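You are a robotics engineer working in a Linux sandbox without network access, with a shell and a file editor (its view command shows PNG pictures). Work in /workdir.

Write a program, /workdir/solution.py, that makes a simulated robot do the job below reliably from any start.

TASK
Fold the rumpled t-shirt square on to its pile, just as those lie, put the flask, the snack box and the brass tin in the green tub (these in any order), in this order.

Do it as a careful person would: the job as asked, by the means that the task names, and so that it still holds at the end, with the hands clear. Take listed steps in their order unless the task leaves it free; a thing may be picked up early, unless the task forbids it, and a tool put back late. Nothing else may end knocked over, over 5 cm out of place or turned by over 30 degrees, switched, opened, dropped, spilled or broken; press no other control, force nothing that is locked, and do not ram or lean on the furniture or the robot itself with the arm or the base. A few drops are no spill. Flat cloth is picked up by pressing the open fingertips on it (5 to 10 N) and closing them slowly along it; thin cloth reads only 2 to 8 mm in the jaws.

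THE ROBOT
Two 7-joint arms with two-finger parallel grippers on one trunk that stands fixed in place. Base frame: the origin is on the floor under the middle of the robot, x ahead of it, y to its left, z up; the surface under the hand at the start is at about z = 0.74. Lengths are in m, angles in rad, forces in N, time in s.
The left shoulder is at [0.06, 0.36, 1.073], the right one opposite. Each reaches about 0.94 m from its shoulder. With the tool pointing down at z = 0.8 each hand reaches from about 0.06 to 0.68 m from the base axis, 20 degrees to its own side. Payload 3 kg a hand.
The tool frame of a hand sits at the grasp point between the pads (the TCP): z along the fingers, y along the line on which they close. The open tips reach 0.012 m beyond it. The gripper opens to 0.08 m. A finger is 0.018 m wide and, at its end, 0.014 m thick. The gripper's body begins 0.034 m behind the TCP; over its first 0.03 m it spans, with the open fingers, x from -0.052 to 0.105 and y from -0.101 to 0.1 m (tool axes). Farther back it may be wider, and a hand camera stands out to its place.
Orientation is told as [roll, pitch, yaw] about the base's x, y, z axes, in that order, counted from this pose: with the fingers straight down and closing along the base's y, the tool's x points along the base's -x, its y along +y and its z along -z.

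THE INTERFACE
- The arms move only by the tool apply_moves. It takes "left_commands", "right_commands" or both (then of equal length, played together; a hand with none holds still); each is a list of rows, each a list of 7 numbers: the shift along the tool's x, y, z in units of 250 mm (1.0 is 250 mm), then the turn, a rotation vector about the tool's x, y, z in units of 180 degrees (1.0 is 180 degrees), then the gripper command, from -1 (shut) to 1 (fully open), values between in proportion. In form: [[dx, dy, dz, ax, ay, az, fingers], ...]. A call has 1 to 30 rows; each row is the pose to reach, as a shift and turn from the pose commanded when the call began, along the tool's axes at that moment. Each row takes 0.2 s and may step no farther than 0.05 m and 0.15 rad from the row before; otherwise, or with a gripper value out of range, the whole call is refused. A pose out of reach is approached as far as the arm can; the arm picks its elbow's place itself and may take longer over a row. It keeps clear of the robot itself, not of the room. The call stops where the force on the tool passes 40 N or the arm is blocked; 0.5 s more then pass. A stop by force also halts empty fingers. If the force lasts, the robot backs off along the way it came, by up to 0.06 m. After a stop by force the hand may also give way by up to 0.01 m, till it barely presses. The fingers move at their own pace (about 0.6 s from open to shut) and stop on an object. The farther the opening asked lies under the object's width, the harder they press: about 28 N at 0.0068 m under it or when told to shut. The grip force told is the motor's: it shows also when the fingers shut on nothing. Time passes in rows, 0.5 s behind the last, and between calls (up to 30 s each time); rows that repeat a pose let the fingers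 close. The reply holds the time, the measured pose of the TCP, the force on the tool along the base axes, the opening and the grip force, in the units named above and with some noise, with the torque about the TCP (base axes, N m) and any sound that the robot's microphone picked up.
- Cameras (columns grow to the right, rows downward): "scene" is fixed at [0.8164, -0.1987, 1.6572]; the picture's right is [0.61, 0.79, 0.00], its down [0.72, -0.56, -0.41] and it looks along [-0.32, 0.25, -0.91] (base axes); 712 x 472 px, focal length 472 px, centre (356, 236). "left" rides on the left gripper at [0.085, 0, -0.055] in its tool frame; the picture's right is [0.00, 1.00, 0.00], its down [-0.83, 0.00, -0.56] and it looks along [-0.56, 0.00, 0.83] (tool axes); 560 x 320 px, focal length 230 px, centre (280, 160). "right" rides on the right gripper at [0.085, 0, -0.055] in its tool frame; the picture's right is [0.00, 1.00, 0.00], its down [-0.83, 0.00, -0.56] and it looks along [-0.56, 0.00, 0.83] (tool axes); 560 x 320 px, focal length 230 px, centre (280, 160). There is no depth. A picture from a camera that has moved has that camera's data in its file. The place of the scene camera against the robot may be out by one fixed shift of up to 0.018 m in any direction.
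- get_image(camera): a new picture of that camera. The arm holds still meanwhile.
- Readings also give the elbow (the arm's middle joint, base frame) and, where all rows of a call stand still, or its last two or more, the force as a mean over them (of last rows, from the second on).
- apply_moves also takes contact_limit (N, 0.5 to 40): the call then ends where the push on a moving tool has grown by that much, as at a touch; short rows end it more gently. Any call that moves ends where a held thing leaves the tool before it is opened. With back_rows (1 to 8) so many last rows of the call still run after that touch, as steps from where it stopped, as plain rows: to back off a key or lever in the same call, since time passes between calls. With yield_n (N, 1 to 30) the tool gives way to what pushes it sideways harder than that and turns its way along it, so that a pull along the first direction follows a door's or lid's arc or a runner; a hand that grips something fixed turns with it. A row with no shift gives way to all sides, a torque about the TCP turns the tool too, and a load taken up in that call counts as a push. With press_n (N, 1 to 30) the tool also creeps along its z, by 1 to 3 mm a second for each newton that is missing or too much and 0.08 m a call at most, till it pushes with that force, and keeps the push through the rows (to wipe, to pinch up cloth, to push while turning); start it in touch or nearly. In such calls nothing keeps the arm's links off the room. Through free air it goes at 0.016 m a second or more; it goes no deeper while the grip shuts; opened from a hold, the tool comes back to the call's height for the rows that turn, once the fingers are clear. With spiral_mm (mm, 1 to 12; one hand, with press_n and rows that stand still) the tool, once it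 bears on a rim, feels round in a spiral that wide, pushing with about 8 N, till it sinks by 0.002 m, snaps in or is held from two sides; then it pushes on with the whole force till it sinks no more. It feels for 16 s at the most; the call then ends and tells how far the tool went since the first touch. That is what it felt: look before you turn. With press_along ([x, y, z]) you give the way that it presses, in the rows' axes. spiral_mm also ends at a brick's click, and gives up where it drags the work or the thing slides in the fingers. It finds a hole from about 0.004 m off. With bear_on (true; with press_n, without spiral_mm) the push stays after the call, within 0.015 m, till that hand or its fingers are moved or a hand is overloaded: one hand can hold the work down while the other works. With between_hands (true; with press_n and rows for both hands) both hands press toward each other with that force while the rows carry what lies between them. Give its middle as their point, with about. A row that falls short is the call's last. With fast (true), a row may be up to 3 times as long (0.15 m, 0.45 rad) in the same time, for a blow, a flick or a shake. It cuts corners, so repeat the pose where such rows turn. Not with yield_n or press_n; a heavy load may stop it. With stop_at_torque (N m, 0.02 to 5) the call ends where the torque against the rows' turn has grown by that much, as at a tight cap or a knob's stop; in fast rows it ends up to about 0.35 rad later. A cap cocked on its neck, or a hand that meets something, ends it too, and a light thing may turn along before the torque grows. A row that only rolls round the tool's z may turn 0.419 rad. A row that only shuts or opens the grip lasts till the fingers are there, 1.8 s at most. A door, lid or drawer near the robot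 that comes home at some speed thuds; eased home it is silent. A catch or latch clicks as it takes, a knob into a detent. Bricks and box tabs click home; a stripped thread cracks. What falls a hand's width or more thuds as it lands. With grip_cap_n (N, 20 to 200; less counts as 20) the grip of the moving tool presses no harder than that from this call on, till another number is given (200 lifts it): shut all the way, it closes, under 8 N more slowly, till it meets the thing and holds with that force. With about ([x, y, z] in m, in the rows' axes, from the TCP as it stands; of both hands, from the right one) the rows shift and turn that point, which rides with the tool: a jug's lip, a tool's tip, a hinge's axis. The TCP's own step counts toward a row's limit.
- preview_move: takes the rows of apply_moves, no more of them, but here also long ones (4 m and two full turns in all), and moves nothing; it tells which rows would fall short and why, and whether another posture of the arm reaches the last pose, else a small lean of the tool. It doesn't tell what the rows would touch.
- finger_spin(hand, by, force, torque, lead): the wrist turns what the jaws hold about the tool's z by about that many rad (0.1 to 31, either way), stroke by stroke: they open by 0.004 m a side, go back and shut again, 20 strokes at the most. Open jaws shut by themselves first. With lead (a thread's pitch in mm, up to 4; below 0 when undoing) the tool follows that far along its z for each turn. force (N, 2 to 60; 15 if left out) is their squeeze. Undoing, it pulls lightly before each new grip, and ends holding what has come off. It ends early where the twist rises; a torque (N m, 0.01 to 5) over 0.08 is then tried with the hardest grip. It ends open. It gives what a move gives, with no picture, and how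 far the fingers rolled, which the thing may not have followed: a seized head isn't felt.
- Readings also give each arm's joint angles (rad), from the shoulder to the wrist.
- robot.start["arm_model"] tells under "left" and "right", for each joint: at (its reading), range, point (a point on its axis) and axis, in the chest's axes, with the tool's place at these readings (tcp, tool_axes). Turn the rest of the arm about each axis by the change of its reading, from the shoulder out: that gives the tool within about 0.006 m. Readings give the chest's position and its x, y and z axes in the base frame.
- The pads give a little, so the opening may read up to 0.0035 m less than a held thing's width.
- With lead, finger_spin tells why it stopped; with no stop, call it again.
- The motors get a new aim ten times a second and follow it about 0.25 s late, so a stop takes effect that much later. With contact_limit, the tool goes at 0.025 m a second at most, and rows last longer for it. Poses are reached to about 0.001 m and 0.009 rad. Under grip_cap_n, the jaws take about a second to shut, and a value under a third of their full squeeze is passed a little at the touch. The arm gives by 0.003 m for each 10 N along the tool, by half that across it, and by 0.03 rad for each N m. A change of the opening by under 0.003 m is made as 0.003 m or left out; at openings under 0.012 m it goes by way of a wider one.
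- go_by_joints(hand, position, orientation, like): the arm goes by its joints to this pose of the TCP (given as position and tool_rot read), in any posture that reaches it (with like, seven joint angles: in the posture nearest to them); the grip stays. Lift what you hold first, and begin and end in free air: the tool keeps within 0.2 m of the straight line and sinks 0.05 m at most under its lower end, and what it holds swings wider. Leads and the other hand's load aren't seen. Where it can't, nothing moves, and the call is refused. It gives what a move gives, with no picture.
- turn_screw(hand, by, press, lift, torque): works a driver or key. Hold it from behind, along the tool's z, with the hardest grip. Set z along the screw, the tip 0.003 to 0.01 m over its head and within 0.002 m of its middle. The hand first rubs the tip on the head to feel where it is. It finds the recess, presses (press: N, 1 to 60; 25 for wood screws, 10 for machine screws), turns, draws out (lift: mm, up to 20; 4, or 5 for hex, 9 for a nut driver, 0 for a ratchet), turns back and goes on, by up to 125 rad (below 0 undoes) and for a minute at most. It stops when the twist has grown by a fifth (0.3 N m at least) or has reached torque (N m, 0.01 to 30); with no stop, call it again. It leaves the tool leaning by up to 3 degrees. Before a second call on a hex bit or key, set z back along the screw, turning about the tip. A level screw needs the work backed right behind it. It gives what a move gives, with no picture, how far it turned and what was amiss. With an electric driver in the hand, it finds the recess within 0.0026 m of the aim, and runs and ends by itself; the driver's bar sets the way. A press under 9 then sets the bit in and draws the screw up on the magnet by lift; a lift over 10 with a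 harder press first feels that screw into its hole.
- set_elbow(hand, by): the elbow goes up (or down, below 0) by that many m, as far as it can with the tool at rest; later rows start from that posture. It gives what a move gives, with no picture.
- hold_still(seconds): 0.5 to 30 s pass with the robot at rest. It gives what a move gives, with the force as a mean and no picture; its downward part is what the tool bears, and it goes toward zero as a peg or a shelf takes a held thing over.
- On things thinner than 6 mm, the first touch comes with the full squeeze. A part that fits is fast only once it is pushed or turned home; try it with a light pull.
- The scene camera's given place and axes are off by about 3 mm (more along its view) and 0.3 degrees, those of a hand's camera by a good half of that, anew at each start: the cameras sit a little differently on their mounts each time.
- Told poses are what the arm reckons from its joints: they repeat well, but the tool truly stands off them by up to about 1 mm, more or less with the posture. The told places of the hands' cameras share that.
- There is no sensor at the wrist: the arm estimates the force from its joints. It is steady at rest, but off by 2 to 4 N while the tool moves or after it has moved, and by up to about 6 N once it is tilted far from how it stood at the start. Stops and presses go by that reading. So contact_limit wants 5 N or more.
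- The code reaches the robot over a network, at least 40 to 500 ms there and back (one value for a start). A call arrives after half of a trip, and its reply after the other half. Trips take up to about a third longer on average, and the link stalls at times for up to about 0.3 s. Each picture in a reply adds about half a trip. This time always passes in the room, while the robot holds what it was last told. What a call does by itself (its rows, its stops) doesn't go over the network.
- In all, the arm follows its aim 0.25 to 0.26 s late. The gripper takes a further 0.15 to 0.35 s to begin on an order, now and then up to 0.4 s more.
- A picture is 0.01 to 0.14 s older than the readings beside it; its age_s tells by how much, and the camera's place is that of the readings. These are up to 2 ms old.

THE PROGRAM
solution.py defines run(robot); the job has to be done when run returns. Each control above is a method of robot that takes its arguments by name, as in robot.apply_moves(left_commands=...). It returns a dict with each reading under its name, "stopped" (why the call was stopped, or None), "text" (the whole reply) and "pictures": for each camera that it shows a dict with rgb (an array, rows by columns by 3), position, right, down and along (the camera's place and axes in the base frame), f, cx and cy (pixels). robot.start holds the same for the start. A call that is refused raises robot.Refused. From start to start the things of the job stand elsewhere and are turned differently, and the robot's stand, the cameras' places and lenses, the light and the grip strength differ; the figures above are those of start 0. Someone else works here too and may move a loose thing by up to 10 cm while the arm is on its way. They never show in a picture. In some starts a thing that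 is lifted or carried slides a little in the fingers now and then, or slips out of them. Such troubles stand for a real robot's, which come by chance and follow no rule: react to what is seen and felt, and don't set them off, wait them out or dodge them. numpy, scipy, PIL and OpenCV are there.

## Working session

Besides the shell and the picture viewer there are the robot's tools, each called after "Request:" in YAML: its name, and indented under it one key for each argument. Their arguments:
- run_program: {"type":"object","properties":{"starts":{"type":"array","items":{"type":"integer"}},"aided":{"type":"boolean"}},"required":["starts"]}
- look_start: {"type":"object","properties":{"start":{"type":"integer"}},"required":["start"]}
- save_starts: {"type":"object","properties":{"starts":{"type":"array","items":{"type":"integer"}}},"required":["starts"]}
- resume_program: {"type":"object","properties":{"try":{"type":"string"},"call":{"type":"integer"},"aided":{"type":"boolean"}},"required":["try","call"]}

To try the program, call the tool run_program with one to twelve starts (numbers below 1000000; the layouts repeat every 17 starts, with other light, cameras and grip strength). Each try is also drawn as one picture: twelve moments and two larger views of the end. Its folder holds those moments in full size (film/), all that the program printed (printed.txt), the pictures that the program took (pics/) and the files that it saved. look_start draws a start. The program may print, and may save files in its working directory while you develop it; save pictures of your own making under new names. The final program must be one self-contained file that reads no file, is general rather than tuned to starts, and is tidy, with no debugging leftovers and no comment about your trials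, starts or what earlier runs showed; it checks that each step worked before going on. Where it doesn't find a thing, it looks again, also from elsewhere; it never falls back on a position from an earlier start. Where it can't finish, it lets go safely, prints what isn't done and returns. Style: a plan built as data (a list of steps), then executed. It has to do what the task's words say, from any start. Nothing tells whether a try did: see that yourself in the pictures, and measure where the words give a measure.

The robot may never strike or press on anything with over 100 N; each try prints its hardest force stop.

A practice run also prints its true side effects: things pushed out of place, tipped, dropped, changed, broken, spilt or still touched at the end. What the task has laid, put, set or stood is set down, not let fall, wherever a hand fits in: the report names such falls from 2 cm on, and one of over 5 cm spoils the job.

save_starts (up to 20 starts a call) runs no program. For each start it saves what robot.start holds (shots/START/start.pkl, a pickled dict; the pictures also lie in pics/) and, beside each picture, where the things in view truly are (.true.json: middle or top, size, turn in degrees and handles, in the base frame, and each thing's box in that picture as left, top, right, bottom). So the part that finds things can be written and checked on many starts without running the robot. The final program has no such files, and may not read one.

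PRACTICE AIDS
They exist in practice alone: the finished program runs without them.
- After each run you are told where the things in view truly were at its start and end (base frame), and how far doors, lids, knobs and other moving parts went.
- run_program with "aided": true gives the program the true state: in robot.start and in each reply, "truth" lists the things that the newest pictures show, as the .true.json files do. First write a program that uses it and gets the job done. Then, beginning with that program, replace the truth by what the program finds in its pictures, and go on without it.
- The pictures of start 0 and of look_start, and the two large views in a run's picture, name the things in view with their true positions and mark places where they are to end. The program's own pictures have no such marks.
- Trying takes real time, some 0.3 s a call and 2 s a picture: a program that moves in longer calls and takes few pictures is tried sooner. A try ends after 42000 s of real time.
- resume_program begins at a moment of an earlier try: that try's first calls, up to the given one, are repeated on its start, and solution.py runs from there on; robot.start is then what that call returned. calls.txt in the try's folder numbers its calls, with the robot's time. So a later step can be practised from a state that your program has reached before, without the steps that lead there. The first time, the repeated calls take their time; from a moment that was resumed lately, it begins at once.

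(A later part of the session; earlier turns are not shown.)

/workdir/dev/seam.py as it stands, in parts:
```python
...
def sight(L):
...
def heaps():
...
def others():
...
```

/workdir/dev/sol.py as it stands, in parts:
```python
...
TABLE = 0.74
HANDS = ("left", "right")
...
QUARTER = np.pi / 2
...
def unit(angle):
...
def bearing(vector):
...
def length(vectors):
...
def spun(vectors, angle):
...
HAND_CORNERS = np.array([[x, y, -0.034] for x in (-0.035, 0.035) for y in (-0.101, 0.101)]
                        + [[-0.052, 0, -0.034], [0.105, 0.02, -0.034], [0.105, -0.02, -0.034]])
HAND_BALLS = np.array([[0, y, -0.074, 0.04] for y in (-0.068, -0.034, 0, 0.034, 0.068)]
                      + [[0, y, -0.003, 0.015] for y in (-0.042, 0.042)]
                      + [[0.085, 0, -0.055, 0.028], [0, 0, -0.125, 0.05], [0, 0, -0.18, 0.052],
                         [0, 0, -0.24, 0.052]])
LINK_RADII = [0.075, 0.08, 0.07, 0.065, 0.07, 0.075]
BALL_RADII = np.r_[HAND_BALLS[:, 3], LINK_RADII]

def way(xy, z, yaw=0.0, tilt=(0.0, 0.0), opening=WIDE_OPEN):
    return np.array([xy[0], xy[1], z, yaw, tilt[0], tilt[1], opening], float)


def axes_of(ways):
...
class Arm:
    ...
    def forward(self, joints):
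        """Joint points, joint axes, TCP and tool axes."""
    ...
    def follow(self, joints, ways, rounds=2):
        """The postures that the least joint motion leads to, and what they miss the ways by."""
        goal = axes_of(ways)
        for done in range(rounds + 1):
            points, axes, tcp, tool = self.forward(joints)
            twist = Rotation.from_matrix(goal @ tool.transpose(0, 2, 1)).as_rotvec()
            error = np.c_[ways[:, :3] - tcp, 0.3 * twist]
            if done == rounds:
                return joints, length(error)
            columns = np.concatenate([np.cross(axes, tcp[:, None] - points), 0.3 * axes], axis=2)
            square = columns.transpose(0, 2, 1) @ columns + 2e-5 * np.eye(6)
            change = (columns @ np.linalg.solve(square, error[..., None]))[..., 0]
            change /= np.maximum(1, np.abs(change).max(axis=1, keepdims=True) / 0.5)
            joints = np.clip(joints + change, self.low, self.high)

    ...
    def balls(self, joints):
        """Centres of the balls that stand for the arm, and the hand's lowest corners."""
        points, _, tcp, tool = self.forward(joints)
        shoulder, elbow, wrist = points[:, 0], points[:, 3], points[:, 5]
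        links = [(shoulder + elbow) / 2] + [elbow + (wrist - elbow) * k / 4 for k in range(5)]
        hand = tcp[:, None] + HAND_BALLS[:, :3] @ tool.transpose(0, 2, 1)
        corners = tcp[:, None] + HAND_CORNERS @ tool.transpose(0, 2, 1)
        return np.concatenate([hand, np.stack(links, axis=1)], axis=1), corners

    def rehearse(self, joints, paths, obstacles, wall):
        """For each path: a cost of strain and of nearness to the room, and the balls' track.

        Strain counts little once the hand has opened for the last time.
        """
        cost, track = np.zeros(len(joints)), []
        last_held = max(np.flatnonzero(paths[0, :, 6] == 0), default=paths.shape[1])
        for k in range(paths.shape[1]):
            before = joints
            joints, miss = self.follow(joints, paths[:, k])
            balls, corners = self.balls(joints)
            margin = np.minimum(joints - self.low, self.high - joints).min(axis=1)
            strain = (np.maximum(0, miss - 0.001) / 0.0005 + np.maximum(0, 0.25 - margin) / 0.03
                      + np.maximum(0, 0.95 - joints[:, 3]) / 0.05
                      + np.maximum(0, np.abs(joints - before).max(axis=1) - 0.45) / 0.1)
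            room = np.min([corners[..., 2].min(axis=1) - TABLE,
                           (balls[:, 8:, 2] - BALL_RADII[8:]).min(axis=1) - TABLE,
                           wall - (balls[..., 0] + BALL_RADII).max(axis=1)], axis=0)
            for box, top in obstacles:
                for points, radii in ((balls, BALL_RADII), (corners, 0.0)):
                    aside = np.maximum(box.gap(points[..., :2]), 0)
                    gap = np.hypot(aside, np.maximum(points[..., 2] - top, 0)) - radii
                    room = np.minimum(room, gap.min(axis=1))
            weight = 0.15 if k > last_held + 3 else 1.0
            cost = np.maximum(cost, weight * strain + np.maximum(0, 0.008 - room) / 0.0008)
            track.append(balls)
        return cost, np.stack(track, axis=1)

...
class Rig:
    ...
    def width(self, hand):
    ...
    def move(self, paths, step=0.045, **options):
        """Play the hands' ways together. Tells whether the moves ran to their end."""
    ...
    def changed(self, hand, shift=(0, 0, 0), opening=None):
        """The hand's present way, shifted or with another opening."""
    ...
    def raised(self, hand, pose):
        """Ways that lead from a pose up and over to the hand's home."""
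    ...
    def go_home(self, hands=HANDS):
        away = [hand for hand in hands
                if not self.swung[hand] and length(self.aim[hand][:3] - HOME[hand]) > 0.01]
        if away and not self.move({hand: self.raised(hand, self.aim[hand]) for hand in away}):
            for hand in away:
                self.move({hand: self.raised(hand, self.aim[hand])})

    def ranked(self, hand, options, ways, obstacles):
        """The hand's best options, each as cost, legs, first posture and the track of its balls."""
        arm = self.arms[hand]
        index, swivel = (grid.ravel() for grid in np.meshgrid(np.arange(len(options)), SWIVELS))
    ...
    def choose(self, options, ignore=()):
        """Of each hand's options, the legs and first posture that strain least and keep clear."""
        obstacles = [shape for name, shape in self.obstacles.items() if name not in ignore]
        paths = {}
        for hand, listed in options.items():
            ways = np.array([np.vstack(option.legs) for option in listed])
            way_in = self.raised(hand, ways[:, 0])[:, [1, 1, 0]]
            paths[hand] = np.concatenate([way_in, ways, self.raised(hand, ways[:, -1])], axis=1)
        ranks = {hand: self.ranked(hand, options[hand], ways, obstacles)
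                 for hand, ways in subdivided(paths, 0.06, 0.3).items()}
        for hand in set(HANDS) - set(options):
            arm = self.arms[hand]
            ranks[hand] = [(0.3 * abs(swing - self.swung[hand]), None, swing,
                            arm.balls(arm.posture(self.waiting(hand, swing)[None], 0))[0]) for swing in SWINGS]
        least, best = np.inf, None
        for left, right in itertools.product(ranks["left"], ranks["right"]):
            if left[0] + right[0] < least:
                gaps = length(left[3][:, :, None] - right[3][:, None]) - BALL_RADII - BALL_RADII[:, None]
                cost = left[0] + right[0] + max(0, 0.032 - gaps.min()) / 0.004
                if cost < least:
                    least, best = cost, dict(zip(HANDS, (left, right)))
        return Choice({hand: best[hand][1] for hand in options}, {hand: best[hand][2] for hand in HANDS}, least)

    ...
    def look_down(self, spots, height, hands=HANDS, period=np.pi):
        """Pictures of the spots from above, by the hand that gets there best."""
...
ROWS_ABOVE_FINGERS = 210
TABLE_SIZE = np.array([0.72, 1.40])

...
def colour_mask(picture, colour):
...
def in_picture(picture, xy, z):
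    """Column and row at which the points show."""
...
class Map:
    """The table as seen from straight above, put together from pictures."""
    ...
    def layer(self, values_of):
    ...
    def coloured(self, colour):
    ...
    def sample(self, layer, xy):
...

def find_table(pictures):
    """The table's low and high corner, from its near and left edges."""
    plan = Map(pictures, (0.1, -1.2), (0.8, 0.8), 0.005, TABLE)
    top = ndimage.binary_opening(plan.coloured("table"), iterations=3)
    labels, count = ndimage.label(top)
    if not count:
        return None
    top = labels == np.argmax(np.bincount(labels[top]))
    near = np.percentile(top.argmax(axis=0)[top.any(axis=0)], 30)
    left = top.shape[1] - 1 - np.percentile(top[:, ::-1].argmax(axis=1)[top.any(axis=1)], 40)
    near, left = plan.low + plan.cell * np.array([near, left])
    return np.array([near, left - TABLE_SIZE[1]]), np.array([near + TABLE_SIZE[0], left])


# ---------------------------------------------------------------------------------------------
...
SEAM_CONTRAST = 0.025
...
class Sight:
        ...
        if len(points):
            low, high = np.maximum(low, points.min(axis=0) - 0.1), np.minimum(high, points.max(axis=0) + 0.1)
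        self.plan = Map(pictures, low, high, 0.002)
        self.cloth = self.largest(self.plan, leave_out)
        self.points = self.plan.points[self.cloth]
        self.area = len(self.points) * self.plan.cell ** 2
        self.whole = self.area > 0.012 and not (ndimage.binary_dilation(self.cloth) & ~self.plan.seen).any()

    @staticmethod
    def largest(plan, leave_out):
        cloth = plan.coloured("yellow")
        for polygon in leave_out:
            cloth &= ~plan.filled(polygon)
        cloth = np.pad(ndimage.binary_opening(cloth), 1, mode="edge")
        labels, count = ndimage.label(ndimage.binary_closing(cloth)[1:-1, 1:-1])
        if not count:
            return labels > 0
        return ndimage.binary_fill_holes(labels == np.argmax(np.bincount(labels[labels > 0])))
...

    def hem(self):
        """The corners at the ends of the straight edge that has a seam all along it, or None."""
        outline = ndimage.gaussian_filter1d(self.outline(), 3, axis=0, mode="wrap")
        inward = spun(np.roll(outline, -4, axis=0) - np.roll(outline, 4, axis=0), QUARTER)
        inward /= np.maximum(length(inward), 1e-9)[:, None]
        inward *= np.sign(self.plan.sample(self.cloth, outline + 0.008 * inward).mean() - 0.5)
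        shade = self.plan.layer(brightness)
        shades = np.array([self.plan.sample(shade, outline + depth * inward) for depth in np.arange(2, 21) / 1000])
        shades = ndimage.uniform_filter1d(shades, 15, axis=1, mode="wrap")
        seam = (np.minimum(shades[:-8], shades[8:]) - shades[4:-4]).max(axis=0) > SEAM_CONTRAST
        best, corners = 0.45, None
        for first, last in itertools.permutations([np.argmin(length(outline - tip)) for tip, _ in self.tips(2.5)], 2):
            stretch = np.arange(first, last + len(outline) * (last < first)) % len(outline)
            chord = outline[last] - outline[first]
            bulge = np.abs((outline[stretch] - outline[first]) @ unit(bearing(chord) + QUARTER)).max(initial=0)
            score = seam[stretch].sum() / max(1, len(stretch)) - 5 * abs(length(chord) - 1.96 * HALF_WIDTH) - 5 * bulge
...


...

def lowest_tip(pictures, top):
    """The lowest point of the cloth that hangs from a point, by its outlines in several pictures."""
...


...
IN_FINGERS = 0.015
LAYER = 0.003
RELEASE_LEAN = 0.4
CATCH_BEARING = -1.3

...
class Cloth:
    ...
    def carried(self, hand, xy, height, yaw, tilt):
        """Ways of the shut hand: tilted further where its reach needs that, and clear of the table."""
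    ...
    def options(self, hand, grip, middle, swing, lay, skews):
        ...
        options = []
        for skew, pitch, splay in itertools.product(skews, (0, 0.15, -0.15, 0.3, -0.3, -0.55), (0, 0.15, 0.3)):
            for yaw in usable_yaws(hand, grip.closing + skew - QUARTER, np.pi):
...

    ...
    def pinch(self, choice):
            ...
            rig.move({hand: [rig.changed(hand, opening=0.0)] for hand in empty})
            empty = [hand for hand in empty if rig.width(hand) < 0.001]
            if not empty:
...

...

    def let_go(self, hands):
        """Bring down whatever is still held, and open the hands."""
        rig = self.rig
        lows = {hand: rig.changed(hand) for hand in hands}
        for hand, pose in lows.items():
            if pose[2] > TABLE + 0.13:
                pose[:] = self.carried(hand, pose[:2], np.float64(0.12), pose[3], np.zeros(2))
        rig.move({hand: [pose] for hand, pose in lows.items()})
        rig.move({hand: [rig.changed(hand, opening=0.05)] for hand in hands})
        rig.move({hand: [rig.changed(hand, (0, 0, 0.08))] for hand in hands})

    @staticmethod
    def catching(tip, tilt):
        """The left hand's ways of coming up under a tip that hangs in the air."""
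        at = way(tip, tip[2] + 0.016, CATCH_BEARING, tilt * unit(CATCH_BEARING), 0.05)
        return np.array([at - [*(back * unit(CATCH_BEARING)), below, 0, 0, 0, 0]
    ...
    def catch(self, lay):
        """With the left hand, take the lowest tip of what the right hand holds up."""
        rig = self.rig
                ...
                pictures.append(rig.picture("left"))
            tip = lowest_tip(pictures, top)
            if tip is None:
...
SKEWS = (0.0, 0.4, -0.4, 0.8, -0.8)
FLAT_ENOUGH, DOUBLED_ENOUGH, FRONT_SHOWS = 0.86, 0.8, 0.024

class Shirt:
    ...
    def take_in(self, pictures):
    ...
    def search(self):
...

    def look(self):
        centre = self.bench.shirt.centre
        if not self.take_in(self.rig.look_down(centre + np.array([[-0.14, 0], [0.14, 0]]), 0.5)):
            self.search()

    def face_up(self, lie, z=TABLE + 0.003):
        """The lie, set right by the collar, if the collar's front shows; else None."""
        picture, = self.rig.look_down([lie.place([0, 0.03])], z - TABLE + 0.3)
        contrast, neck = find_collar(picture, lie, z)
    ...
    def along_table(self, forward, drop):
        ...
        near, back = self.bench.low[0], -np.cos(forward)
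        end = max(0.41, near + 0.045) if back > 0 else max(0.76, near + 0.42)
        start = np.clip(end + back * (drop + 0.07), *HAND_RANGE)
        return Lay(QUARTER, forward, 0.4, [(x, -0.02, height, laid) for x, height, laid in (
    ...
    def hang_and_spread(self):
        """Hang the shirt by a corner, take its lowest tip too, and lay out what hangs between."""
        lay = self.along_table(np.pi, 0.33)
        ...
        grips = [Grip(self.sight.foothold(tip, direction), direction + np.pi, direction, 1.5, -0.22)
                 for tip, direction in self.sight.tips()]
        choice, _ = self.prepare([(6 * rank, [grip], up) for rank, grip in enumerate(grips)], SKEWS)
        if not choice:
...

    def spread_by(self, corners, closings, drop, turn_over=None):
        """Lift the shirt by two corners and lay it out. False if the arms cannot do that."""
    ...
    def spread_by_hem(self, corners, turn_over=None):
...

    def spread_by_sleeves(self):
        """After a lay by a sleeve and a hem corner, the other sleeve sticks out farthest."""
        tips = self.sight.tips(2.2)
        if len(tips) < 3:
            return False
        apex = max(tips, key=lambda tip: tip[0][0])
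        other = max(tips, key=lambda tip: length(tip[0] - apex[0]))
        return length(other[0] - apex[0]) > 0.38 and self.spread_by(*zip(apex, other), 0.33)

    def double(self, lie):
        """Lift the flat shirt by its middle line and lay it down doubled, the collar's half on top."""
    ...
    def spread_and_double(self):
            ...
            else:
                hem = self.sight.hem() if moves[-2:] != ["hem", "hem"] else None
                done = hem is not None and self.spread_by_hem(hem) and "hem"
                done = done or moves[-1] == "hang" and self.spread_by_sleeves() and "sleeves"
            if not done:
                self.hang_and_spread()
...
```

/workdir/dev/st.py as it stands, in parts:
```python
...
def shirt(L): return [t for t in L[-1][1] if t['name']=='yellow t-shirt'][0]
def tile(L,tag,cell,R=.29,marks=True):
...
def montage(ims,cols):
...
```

```bash
cd /workdir; python3 - <<'E'
def edit(p,*pairs):
    s=open(p).read()
    for a,b in pairs:
        if isinstance(a,tuple):
            i=s.index(a[0]); j=s.index(a[1],i) if a[1] else len(s); s=s[:i]+b+s[j:]
        else:
            assert a in s,a; s=s.replace(a,b)
    open(p,'w').write(s)
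open('dev/ed.py','w').write('''def edit(p,*pairs):
    p='/workdir/src/'+p if '/' not in p else p
    s=open(p).read()
    for a,b in pairs:
        if isinstance(a,tuple):
            i=s.index(a[0]); j=s.index(a[1],i) if a[1] else len(s); s=s[:i]+b+s[j:]
        else:
            assert a in s,a; s=s.replace(a,b)
    open(p,'w').write(s)
''')
edit('src/1_arms.py',
(("LINK_RADII =","\n\n\ndef way("),'''# share of the way from the elbow to the wrist, offset along the wrist's axis, radius
ARM_BALLS = np.array([[0, 0, 0.07], [0.25, 0, 0.06], [0.45, 0.02, 0.055], [0.65, 0.07, 0.035],
                      [0.82, 0.08, 0.04], [1, 0.075, 0.055], [1, 0, 0.05]])
BALL_RADII = np.r_[HAND_BALLS[:, 3], ARM_BALLS[:, 2], 0.075]'''),
("[0, 0, -0.24, 0.052]])","[0, 0, -0.24, 0.052], [0.06, 0, -0.13, 0.03]])"),
(("        points, _, tcp, tool = self.forward(joints)\n        shoulder","    def rehearse"),'''        points, axes, tcp, tool = self.forward(joints)
        elbow, wrist = points[:, 3:4], points[:, 5:6]
        inward = -np.sign(self.shoulder[1]) * axes[:, 5:6]
        forearm = elbow + ARM_BALLS[:, :1] * (wrist - elbow) + ARM_BALLS[:, 1:2] * inward
        hand = tcp[:, None] + HAND_BALLS[:, :3] @ tool.transpose(0, 2, 1)
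        corners = tcp[:, None] + HAND_CORNERS @ tool.transpose(0, 2, 1)
        return np.concatenate([hand, forearm, (self.shoulder + elbow) / 2], axis=1), corners

'''),
("max(0, 0.032 - gaps.min()) / 0.004","max(0, 0.05 - gaps.min()) / 0.0035"),
('''            for hand in away:
                self.move({hand: self.raised(hand, self.aim[hand])})
''','''            for hand in away:
                apart = self.aim[hand][:3] - self.aim[HANDS[hand == "left"]][:3]
                self.move({hand: [self.changed(hand, 0.06 * apart / length(apart))]})
            for hand in away:
                self.move({hand: self.raised(hand, self.aim[hand])})
'''))
edit('src/2_sight.py',
("TABLE_SIZE = np.array([0.72, 1.40])","TABLE_DEPTH = 0.72"),
(("def find_table",None),'''def find_table(pictures):
    """The table's low and high corner, from its near, left and right edges."""
    plan = Map(pictures, (0.1, -1.3), (0.9, 0.8), 0.005, TABLE)
    labels, _ = ndimage.label(ndimage.binary_opening(plan.coloured("table"), iterations=3))
    top = (labels > 0) & (np.bincount(labels.ravel())[labels] * plan.cell ** 2 > 0.03)
    if not top.any():
        return None
    near = np.percentile(top.argmax(axis=0)[top.any(axis=0)], 30)
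    rows = top[top.any(axis=1)]
    right = np.percentile(rows.argmax(axis=1), 30)
    left = top.shape[1] - 1 - np.percentile(rows[:, ::-1].argmax(axis=1), 30)
    low, high = plan.low + plan.cell * np.array([[near, right], [near, left]])
    return low, high + [TABLE_DEPTH, 0]
'''))
edit('src/3_shirt.py',
(("    def hem(self):","        best, corners = 0.45"),'''    def seamed_outline(self):
        """The outline, the way into the cloth all along it, and how clearly a seam runs beside it."""
        outline = ndimage.gaussian_filter1d(self.outline(), 3, axis=0, mode="wrap")
        inward = spun(np.roll(outline, -4, axis=0) - np.roll(outline, 4, axis=0), QUARTER)
        inward /= np.maximum(length(inward), 1e-9)[:, None]
        inward *= np.sign(self.plan.sample(self.cloth, outline + 0.008 * inward).mean() - 0.5)
        shade = self.plan.layer(brightness)
        shades = np.array([self.plan.sample(shade, outline + depth * inward) for depth in np.arange(2, 24) / 1000])
        shades = ndimage.uniform_filter1d(shades, 13, axis=1, mode="wrap")
        return outline, inward, (np.minimum(shades[:-8], shades[8:]) - shades[4:-4]).max(axis=0)

    def cuffs(self):
        """Middles and directions of the short edges that have a seam, the likeliest cuff first."""
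        outline, inward, seam = self.seamed_outline()
        seam = ndimage.uniform_filter1d(np.clip(seam, 0, 2.5 * SEAM_CONTRAST), 23, mode="wrap")
        inward = ndimage.uniform_filter1d(inward, 17, axis=0, mode="wrap")
        rated = []
        for k in np.flatnonzero((seam > SEAM_CONTRAST) & (seam == ndimage.maximum_filter1d(seam, 41, mode="wrap"))):
            direction, ring = bearing(-inward[k]), np.roll(outline, -k, axis=0)
            astray = np.abs((ring - ring[0]) @ unit(direction)) > 0.01
            ends = ring[[astray.argmax(), -1 - astray[::-1].argmax()]]
            middle = ends.mean(axis=0) + 0.01 * unit(direction)
            if 0.04 < length(ends[0] - ends[1]) < 0.135:
                rated.append((seam[k] * length(middle - self.points.mean(axis=0)) ** 2, middle, direction))
        return [entry[1:] for entry in sorted(rated, key=lambda entry: -entry[0])]

    def hem(self):
        """The corners at the ends of the long straight edge that has a seam, or None."""
        outline, _, seam = self.seamed_outline()
        seam = seam > SEAM_CONTRAST
'''),
(("def lowest_tip",None),'''def hanging_sleeve(pictures, top):
    """The sharpest of the lowest tips of cloth that hangs from a point, from three outlines."""
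    masks = [ndimage.binary_opening(colour_mask(picture, "yellow")) for picture in pictures]
    grid = 0.003 * (np.stack(np.indices((101, 101)), axis=-1) - 50)
    xy = top[:2] + spun(grid, bearing(pictures[1]["along"]))
    underside = np.full(xy.shape[:2], top[2])
    for z in top[2] - np.arange(0.2, 0.56, 0.002):
        inside = np.ones(underside.shape, bool)
        for picture, mask in zip(pictures, masks):
            u, v = in_picture(picture, xy[inside], z)
            inside[inside] = ndimage.map_coordinates(mask, [v, u], order=0)
        underside[inside] = z
    profile = underside.min(axis=0)
    tips = np.flatnonzero((profile == ndimage.minimum_filter1d(profile, 11))
                          & (profile < min(profile.min() + 0.04, top[2])))
    if not len(tips):
        return None
    k = max(tips, key=lambda k: np.minimum(profile[max(0, k - 10):k + 11] - profile[k], 0.04).mean())
    tip = (underside < profile[k] + 0.005) & (np.abs(np.arange(len(profile)) - k) < 4)
    return np.r_[xy[tip].mean(axis=0), profile[k]]
'''))
edit('src/5_cloth.py',
("LAYER = 0.003\n","LAYER = 0.003\nFIRM_PINCH = 0.0021\n"),
("(0, 0.15, 0.3)):","(0, 0.15, 0.3, 0.45)):"),
("if rig.width(hand) < 0.001]","if rig.width(hand) < FIRM_PINCH / (1 + attempt // 2)]"),
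(("    def let_go(","    @staticmethod\n    def catching"),'''    def let_go(self, hands):
        """Draw whatever is still held down toward the middle of the table, and open the hands."""
        rig = self.rig
        middle = np.mean([rig.aim[hand][:3] for hand in hands], axis=0)
        if middle[2] > TABLE + 0.13:
            shift = 0.2 * unit(bearing([0.6, 0.0] - middle[:2]))
            rig.move({hand: [self.carried(hand, rig.aim[hand][:2] + shift, np.float64(0.09), rig.aim[hand][3],
                                          rig.aim[hand][4:6].clip(-0.3, 0.3))] for hand in hands})
        rig.move({hand: [rig.changed(hand, opening=0.05)] for hand in hands})
        rig.move({hand: [rig.changed(hand, (0, 0, 0.08))] for hand in hands})

'''),
("tilt * unit(CATCH_BEARING), 0.05)","tilt * unit(CATCH_BEARING), 0.042)"),
('"""With the left hand, take the lowest tip of what the right hand holds up."""','"""With the left hand, take the sleeve that hangs lowest from the right hand."""'),
("tip = lowest_tip(","tip = hanging_sleeve("),
("0.86, 0.8, 0.024","0.86, 0.89, 0.022"),
(("    def look(self):","    def face_up"),'''    def look(self):
        for offsets, height in (([0.0], 0.44), ([-0.14, 0.14], 0.5)):
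            if self.take_in(self.rig.look_down(self.bench.shirt.centre + np.outer(offsets, [1, 0]), height)):
                return
            self.bench.shirt = self.bench.shirt
        self.search()

'''),
("max(0.76, near + 0.42)","max(0.79, near + 0.42)"),("(drop + 0.07), *HAND","(drop + 0.11), *HAND"),
('"""Hang the shirt by a corner, take its lowest tip too, and lay out what hangs between."""','"""Hang the shirt by a sleeve, take the other one too, and lay out what hangs between."""'),
("for tip, direction in self.sight.tips()]","for tip, direction in self.sight.cuffs()[:2] + self.sight.tips()]"),
("[(6 * rank, [grip], up)","[(9 * rank, [grip], up)"),
(("    def spread_by_sleeves","    def double("),'''    def spread_by_sleeves(self):
        """After a lay by a sleeve and a hem corner, the other sleeve shows its cuff."""
        tips = self.sight.tips(2.2)
        for cuff in self.sight.cuffs()[:2] if tips else []:
            other = max(tips, key=lambda tip: length(tip[0] - cuff[0]))
            if cuff[0][0] > other[0][0] + 0.1 and length(other[0] - cuff[0]) > 0.38:
                return self.spread_by(*zip(cuff, other), 0.33)
        return False

'''),
(('                hem = self.sight.hem() if','            if not done:'),'''                hem = self.sight.hem() if moves[-1] not in ("hem", "turn") else None
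                done = hem is not None and (self.spread_by_hem(hem, False) or self.spread_by_hem(hem, True)) and "hem"
                done = done or moves[-1] == "hang" and self.spread_by_sleeves() and "sleeves"
'''),
("            self.bench.shirt = self.bench.shirt\n",""),
("    def look(self):\n        for offsets","    def look(self):\n        centre = self.bench.shirt.centre\n        for offsets"),
("self.rig.look_down(self.bench.shirt.centre + np.outer","self.rig.look_down(centre + np.outer"),
("def spread_by(self, corners, closings, drop, turn_over=None)","def spread_by(self, corners, closings, drop, turn_over=None)"))
E
sed -i 's/lowest_tip/hanging_sleeve/g' dev/kin.py dev/e_full.py; cat src/[0-9]*.py > dev/sol.py
cat > /tmp/v.py <<'E'
import sys; sys.path.insert(0,'/workdir/dev')
from seam import *
ims=[]
for tag,L in heaps():
    t=shirt(L); c=np.array(t['centre'][:2]); A=np.array(t['own_corners'][3][:2]); res=[]
    tb=find_table([l[0] for l in L]) if len(L)>4 else None
    for l in L:
        if length(np.array(l[0]['position'][:2])-c)<.3:
            S=sight([l])
            if S.whole: res.append([int(1000*length(q-A)) for q,_ in S.cuffs()])
    pile=[q for q in L[-1][1] if 'folded' in q['name']]
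    print(tag,[int(1000*length(q-A)) for q,_ in sight(L).cuffs()],'single',res,'' if tb is None or not pile else ((np.r_[tb]-np.tile(pile[0]['centre'][:2],2))*1000).astype(int))
for tag,L in others():
    S=sight(L); im,P=tile(L,tag,.0027); im=im.copy(); h=S.hem()
    if h is not None: cv2.line(im,P(h[0]),P(h[1]),(0,255,0))
    for k,(q,d) in enumerate(S.cuffs()): cv2.arrowedLine(im,P(q),P(q+.04*unit(d)),[(255,0,255),(255,255,0),(255,0,0)][min(k,2)],2)
    ims.append(im)
montage(ims,8)
E
python3 /tmp/v.py
```

```text
17s5 [33, 206] single [] 
17s3 [33, 34, 33, 35, 205, 129, 68, 89, 143, 92, 96, 99] single [] 
17s11 [36, 35, 75, 203, 135, 130, 126, 122] single [] 
17s7 [35, 199, 102, 140] single [] 
17s9 [25] single [] 
11_s0 [37, 149] single [[37, 157, 149]] 
11_s1 [31, 156, 154, 152] single [[31, 156, 154, 152]] 
11_s2 [213] single [[30, 213]] 
11_s3 [38, 205, 171, 168, 163] single [] 
11_s4 [30, 32, 33, 205, 34, 221, 152] single [[205, 45, 221]] 
11_s5 [25, 210] single [] 
11_s6 [28, 201, 200] single [[37, 201, 200]] 
11_s7 [32, 71] single [[32, 71]] 
11_s8 [210, 209, 209, 209] single [] 
2_s10 [32, 150, 214, 213, 213, 68] single [] 
2_s11 [34] single [] 
2_s12 [21, 182] single [[21]] 
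2_s13 [26, 26, 25, 196, 196, 195, 33, 170] single [] 
2_s14 [33, 114] single [[34]] 
2_s15 [35, 202, 202, 201] single [[35, 202, 202, 201]] 
2_s16 [29, 204, 96] single [] 
12_s9 [32, 31, 33, 24, 34, 36] single [[34]] 
17_s0 [34, 157, 155, 158, 159] single [[25, 159, 157, 160]] [-240 -345  479 1045]
```

View /workdir/view/a.png

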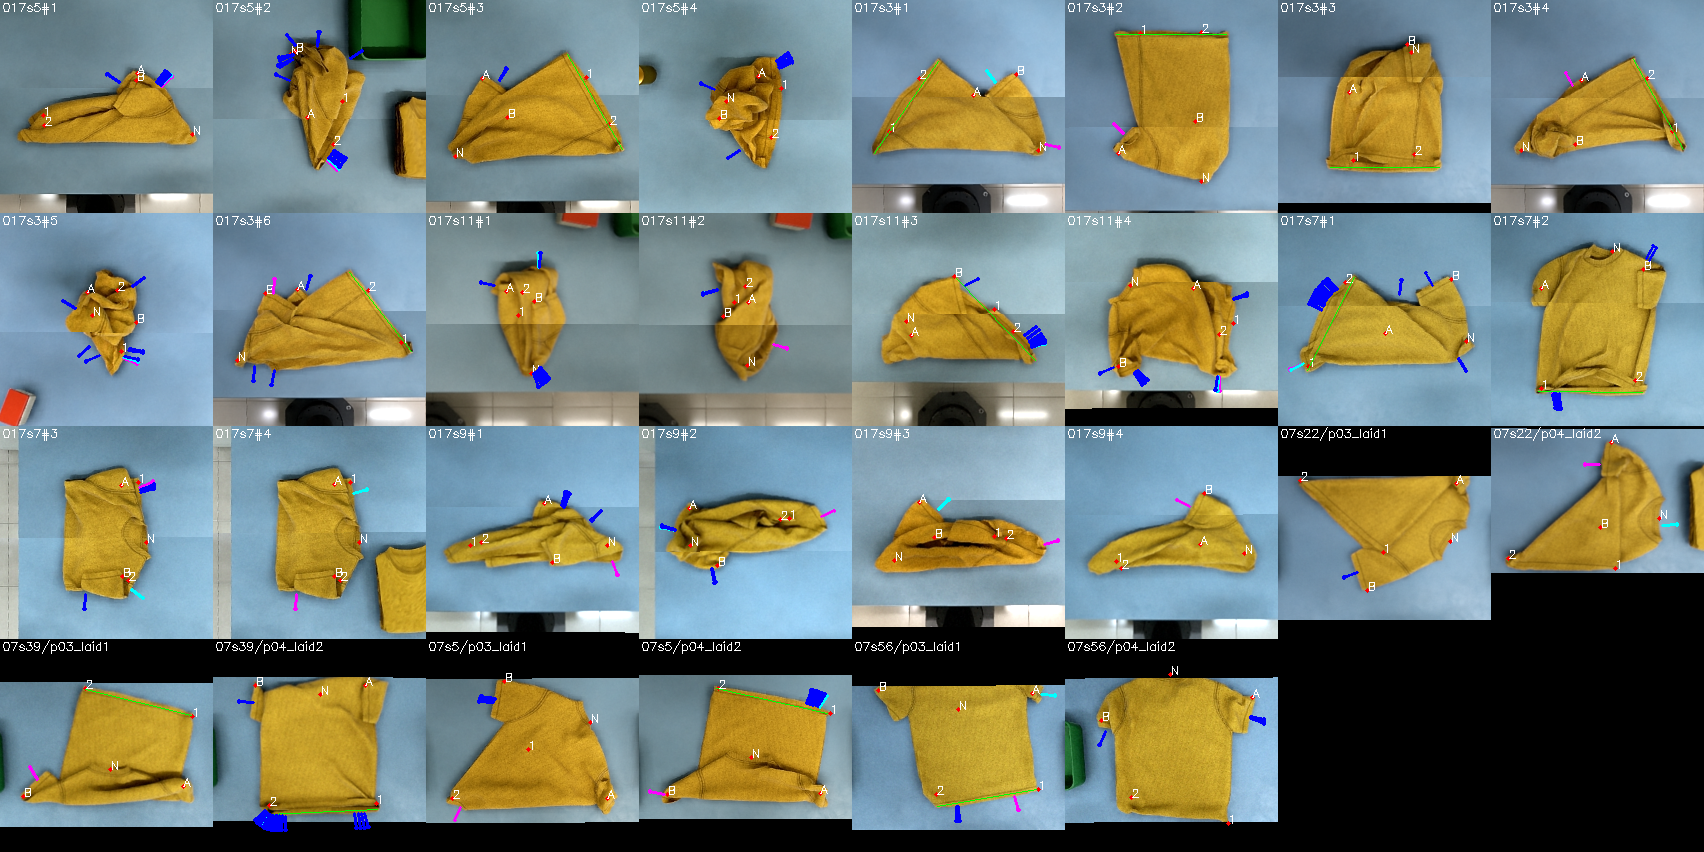

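```bash
cd /workdir; ls; wc -l src/*
```

```text
__pycache__
build.sh
dev
pics
runs
shots
solution.py
src
start0
view
  432 src/1_arms.py
  142 src/2_sight.py
  197 src/3_shirt.py
  343 src/4_things.py
  369 src/5_cloth.py
   42 src/6_plan.py
 1525 total
```

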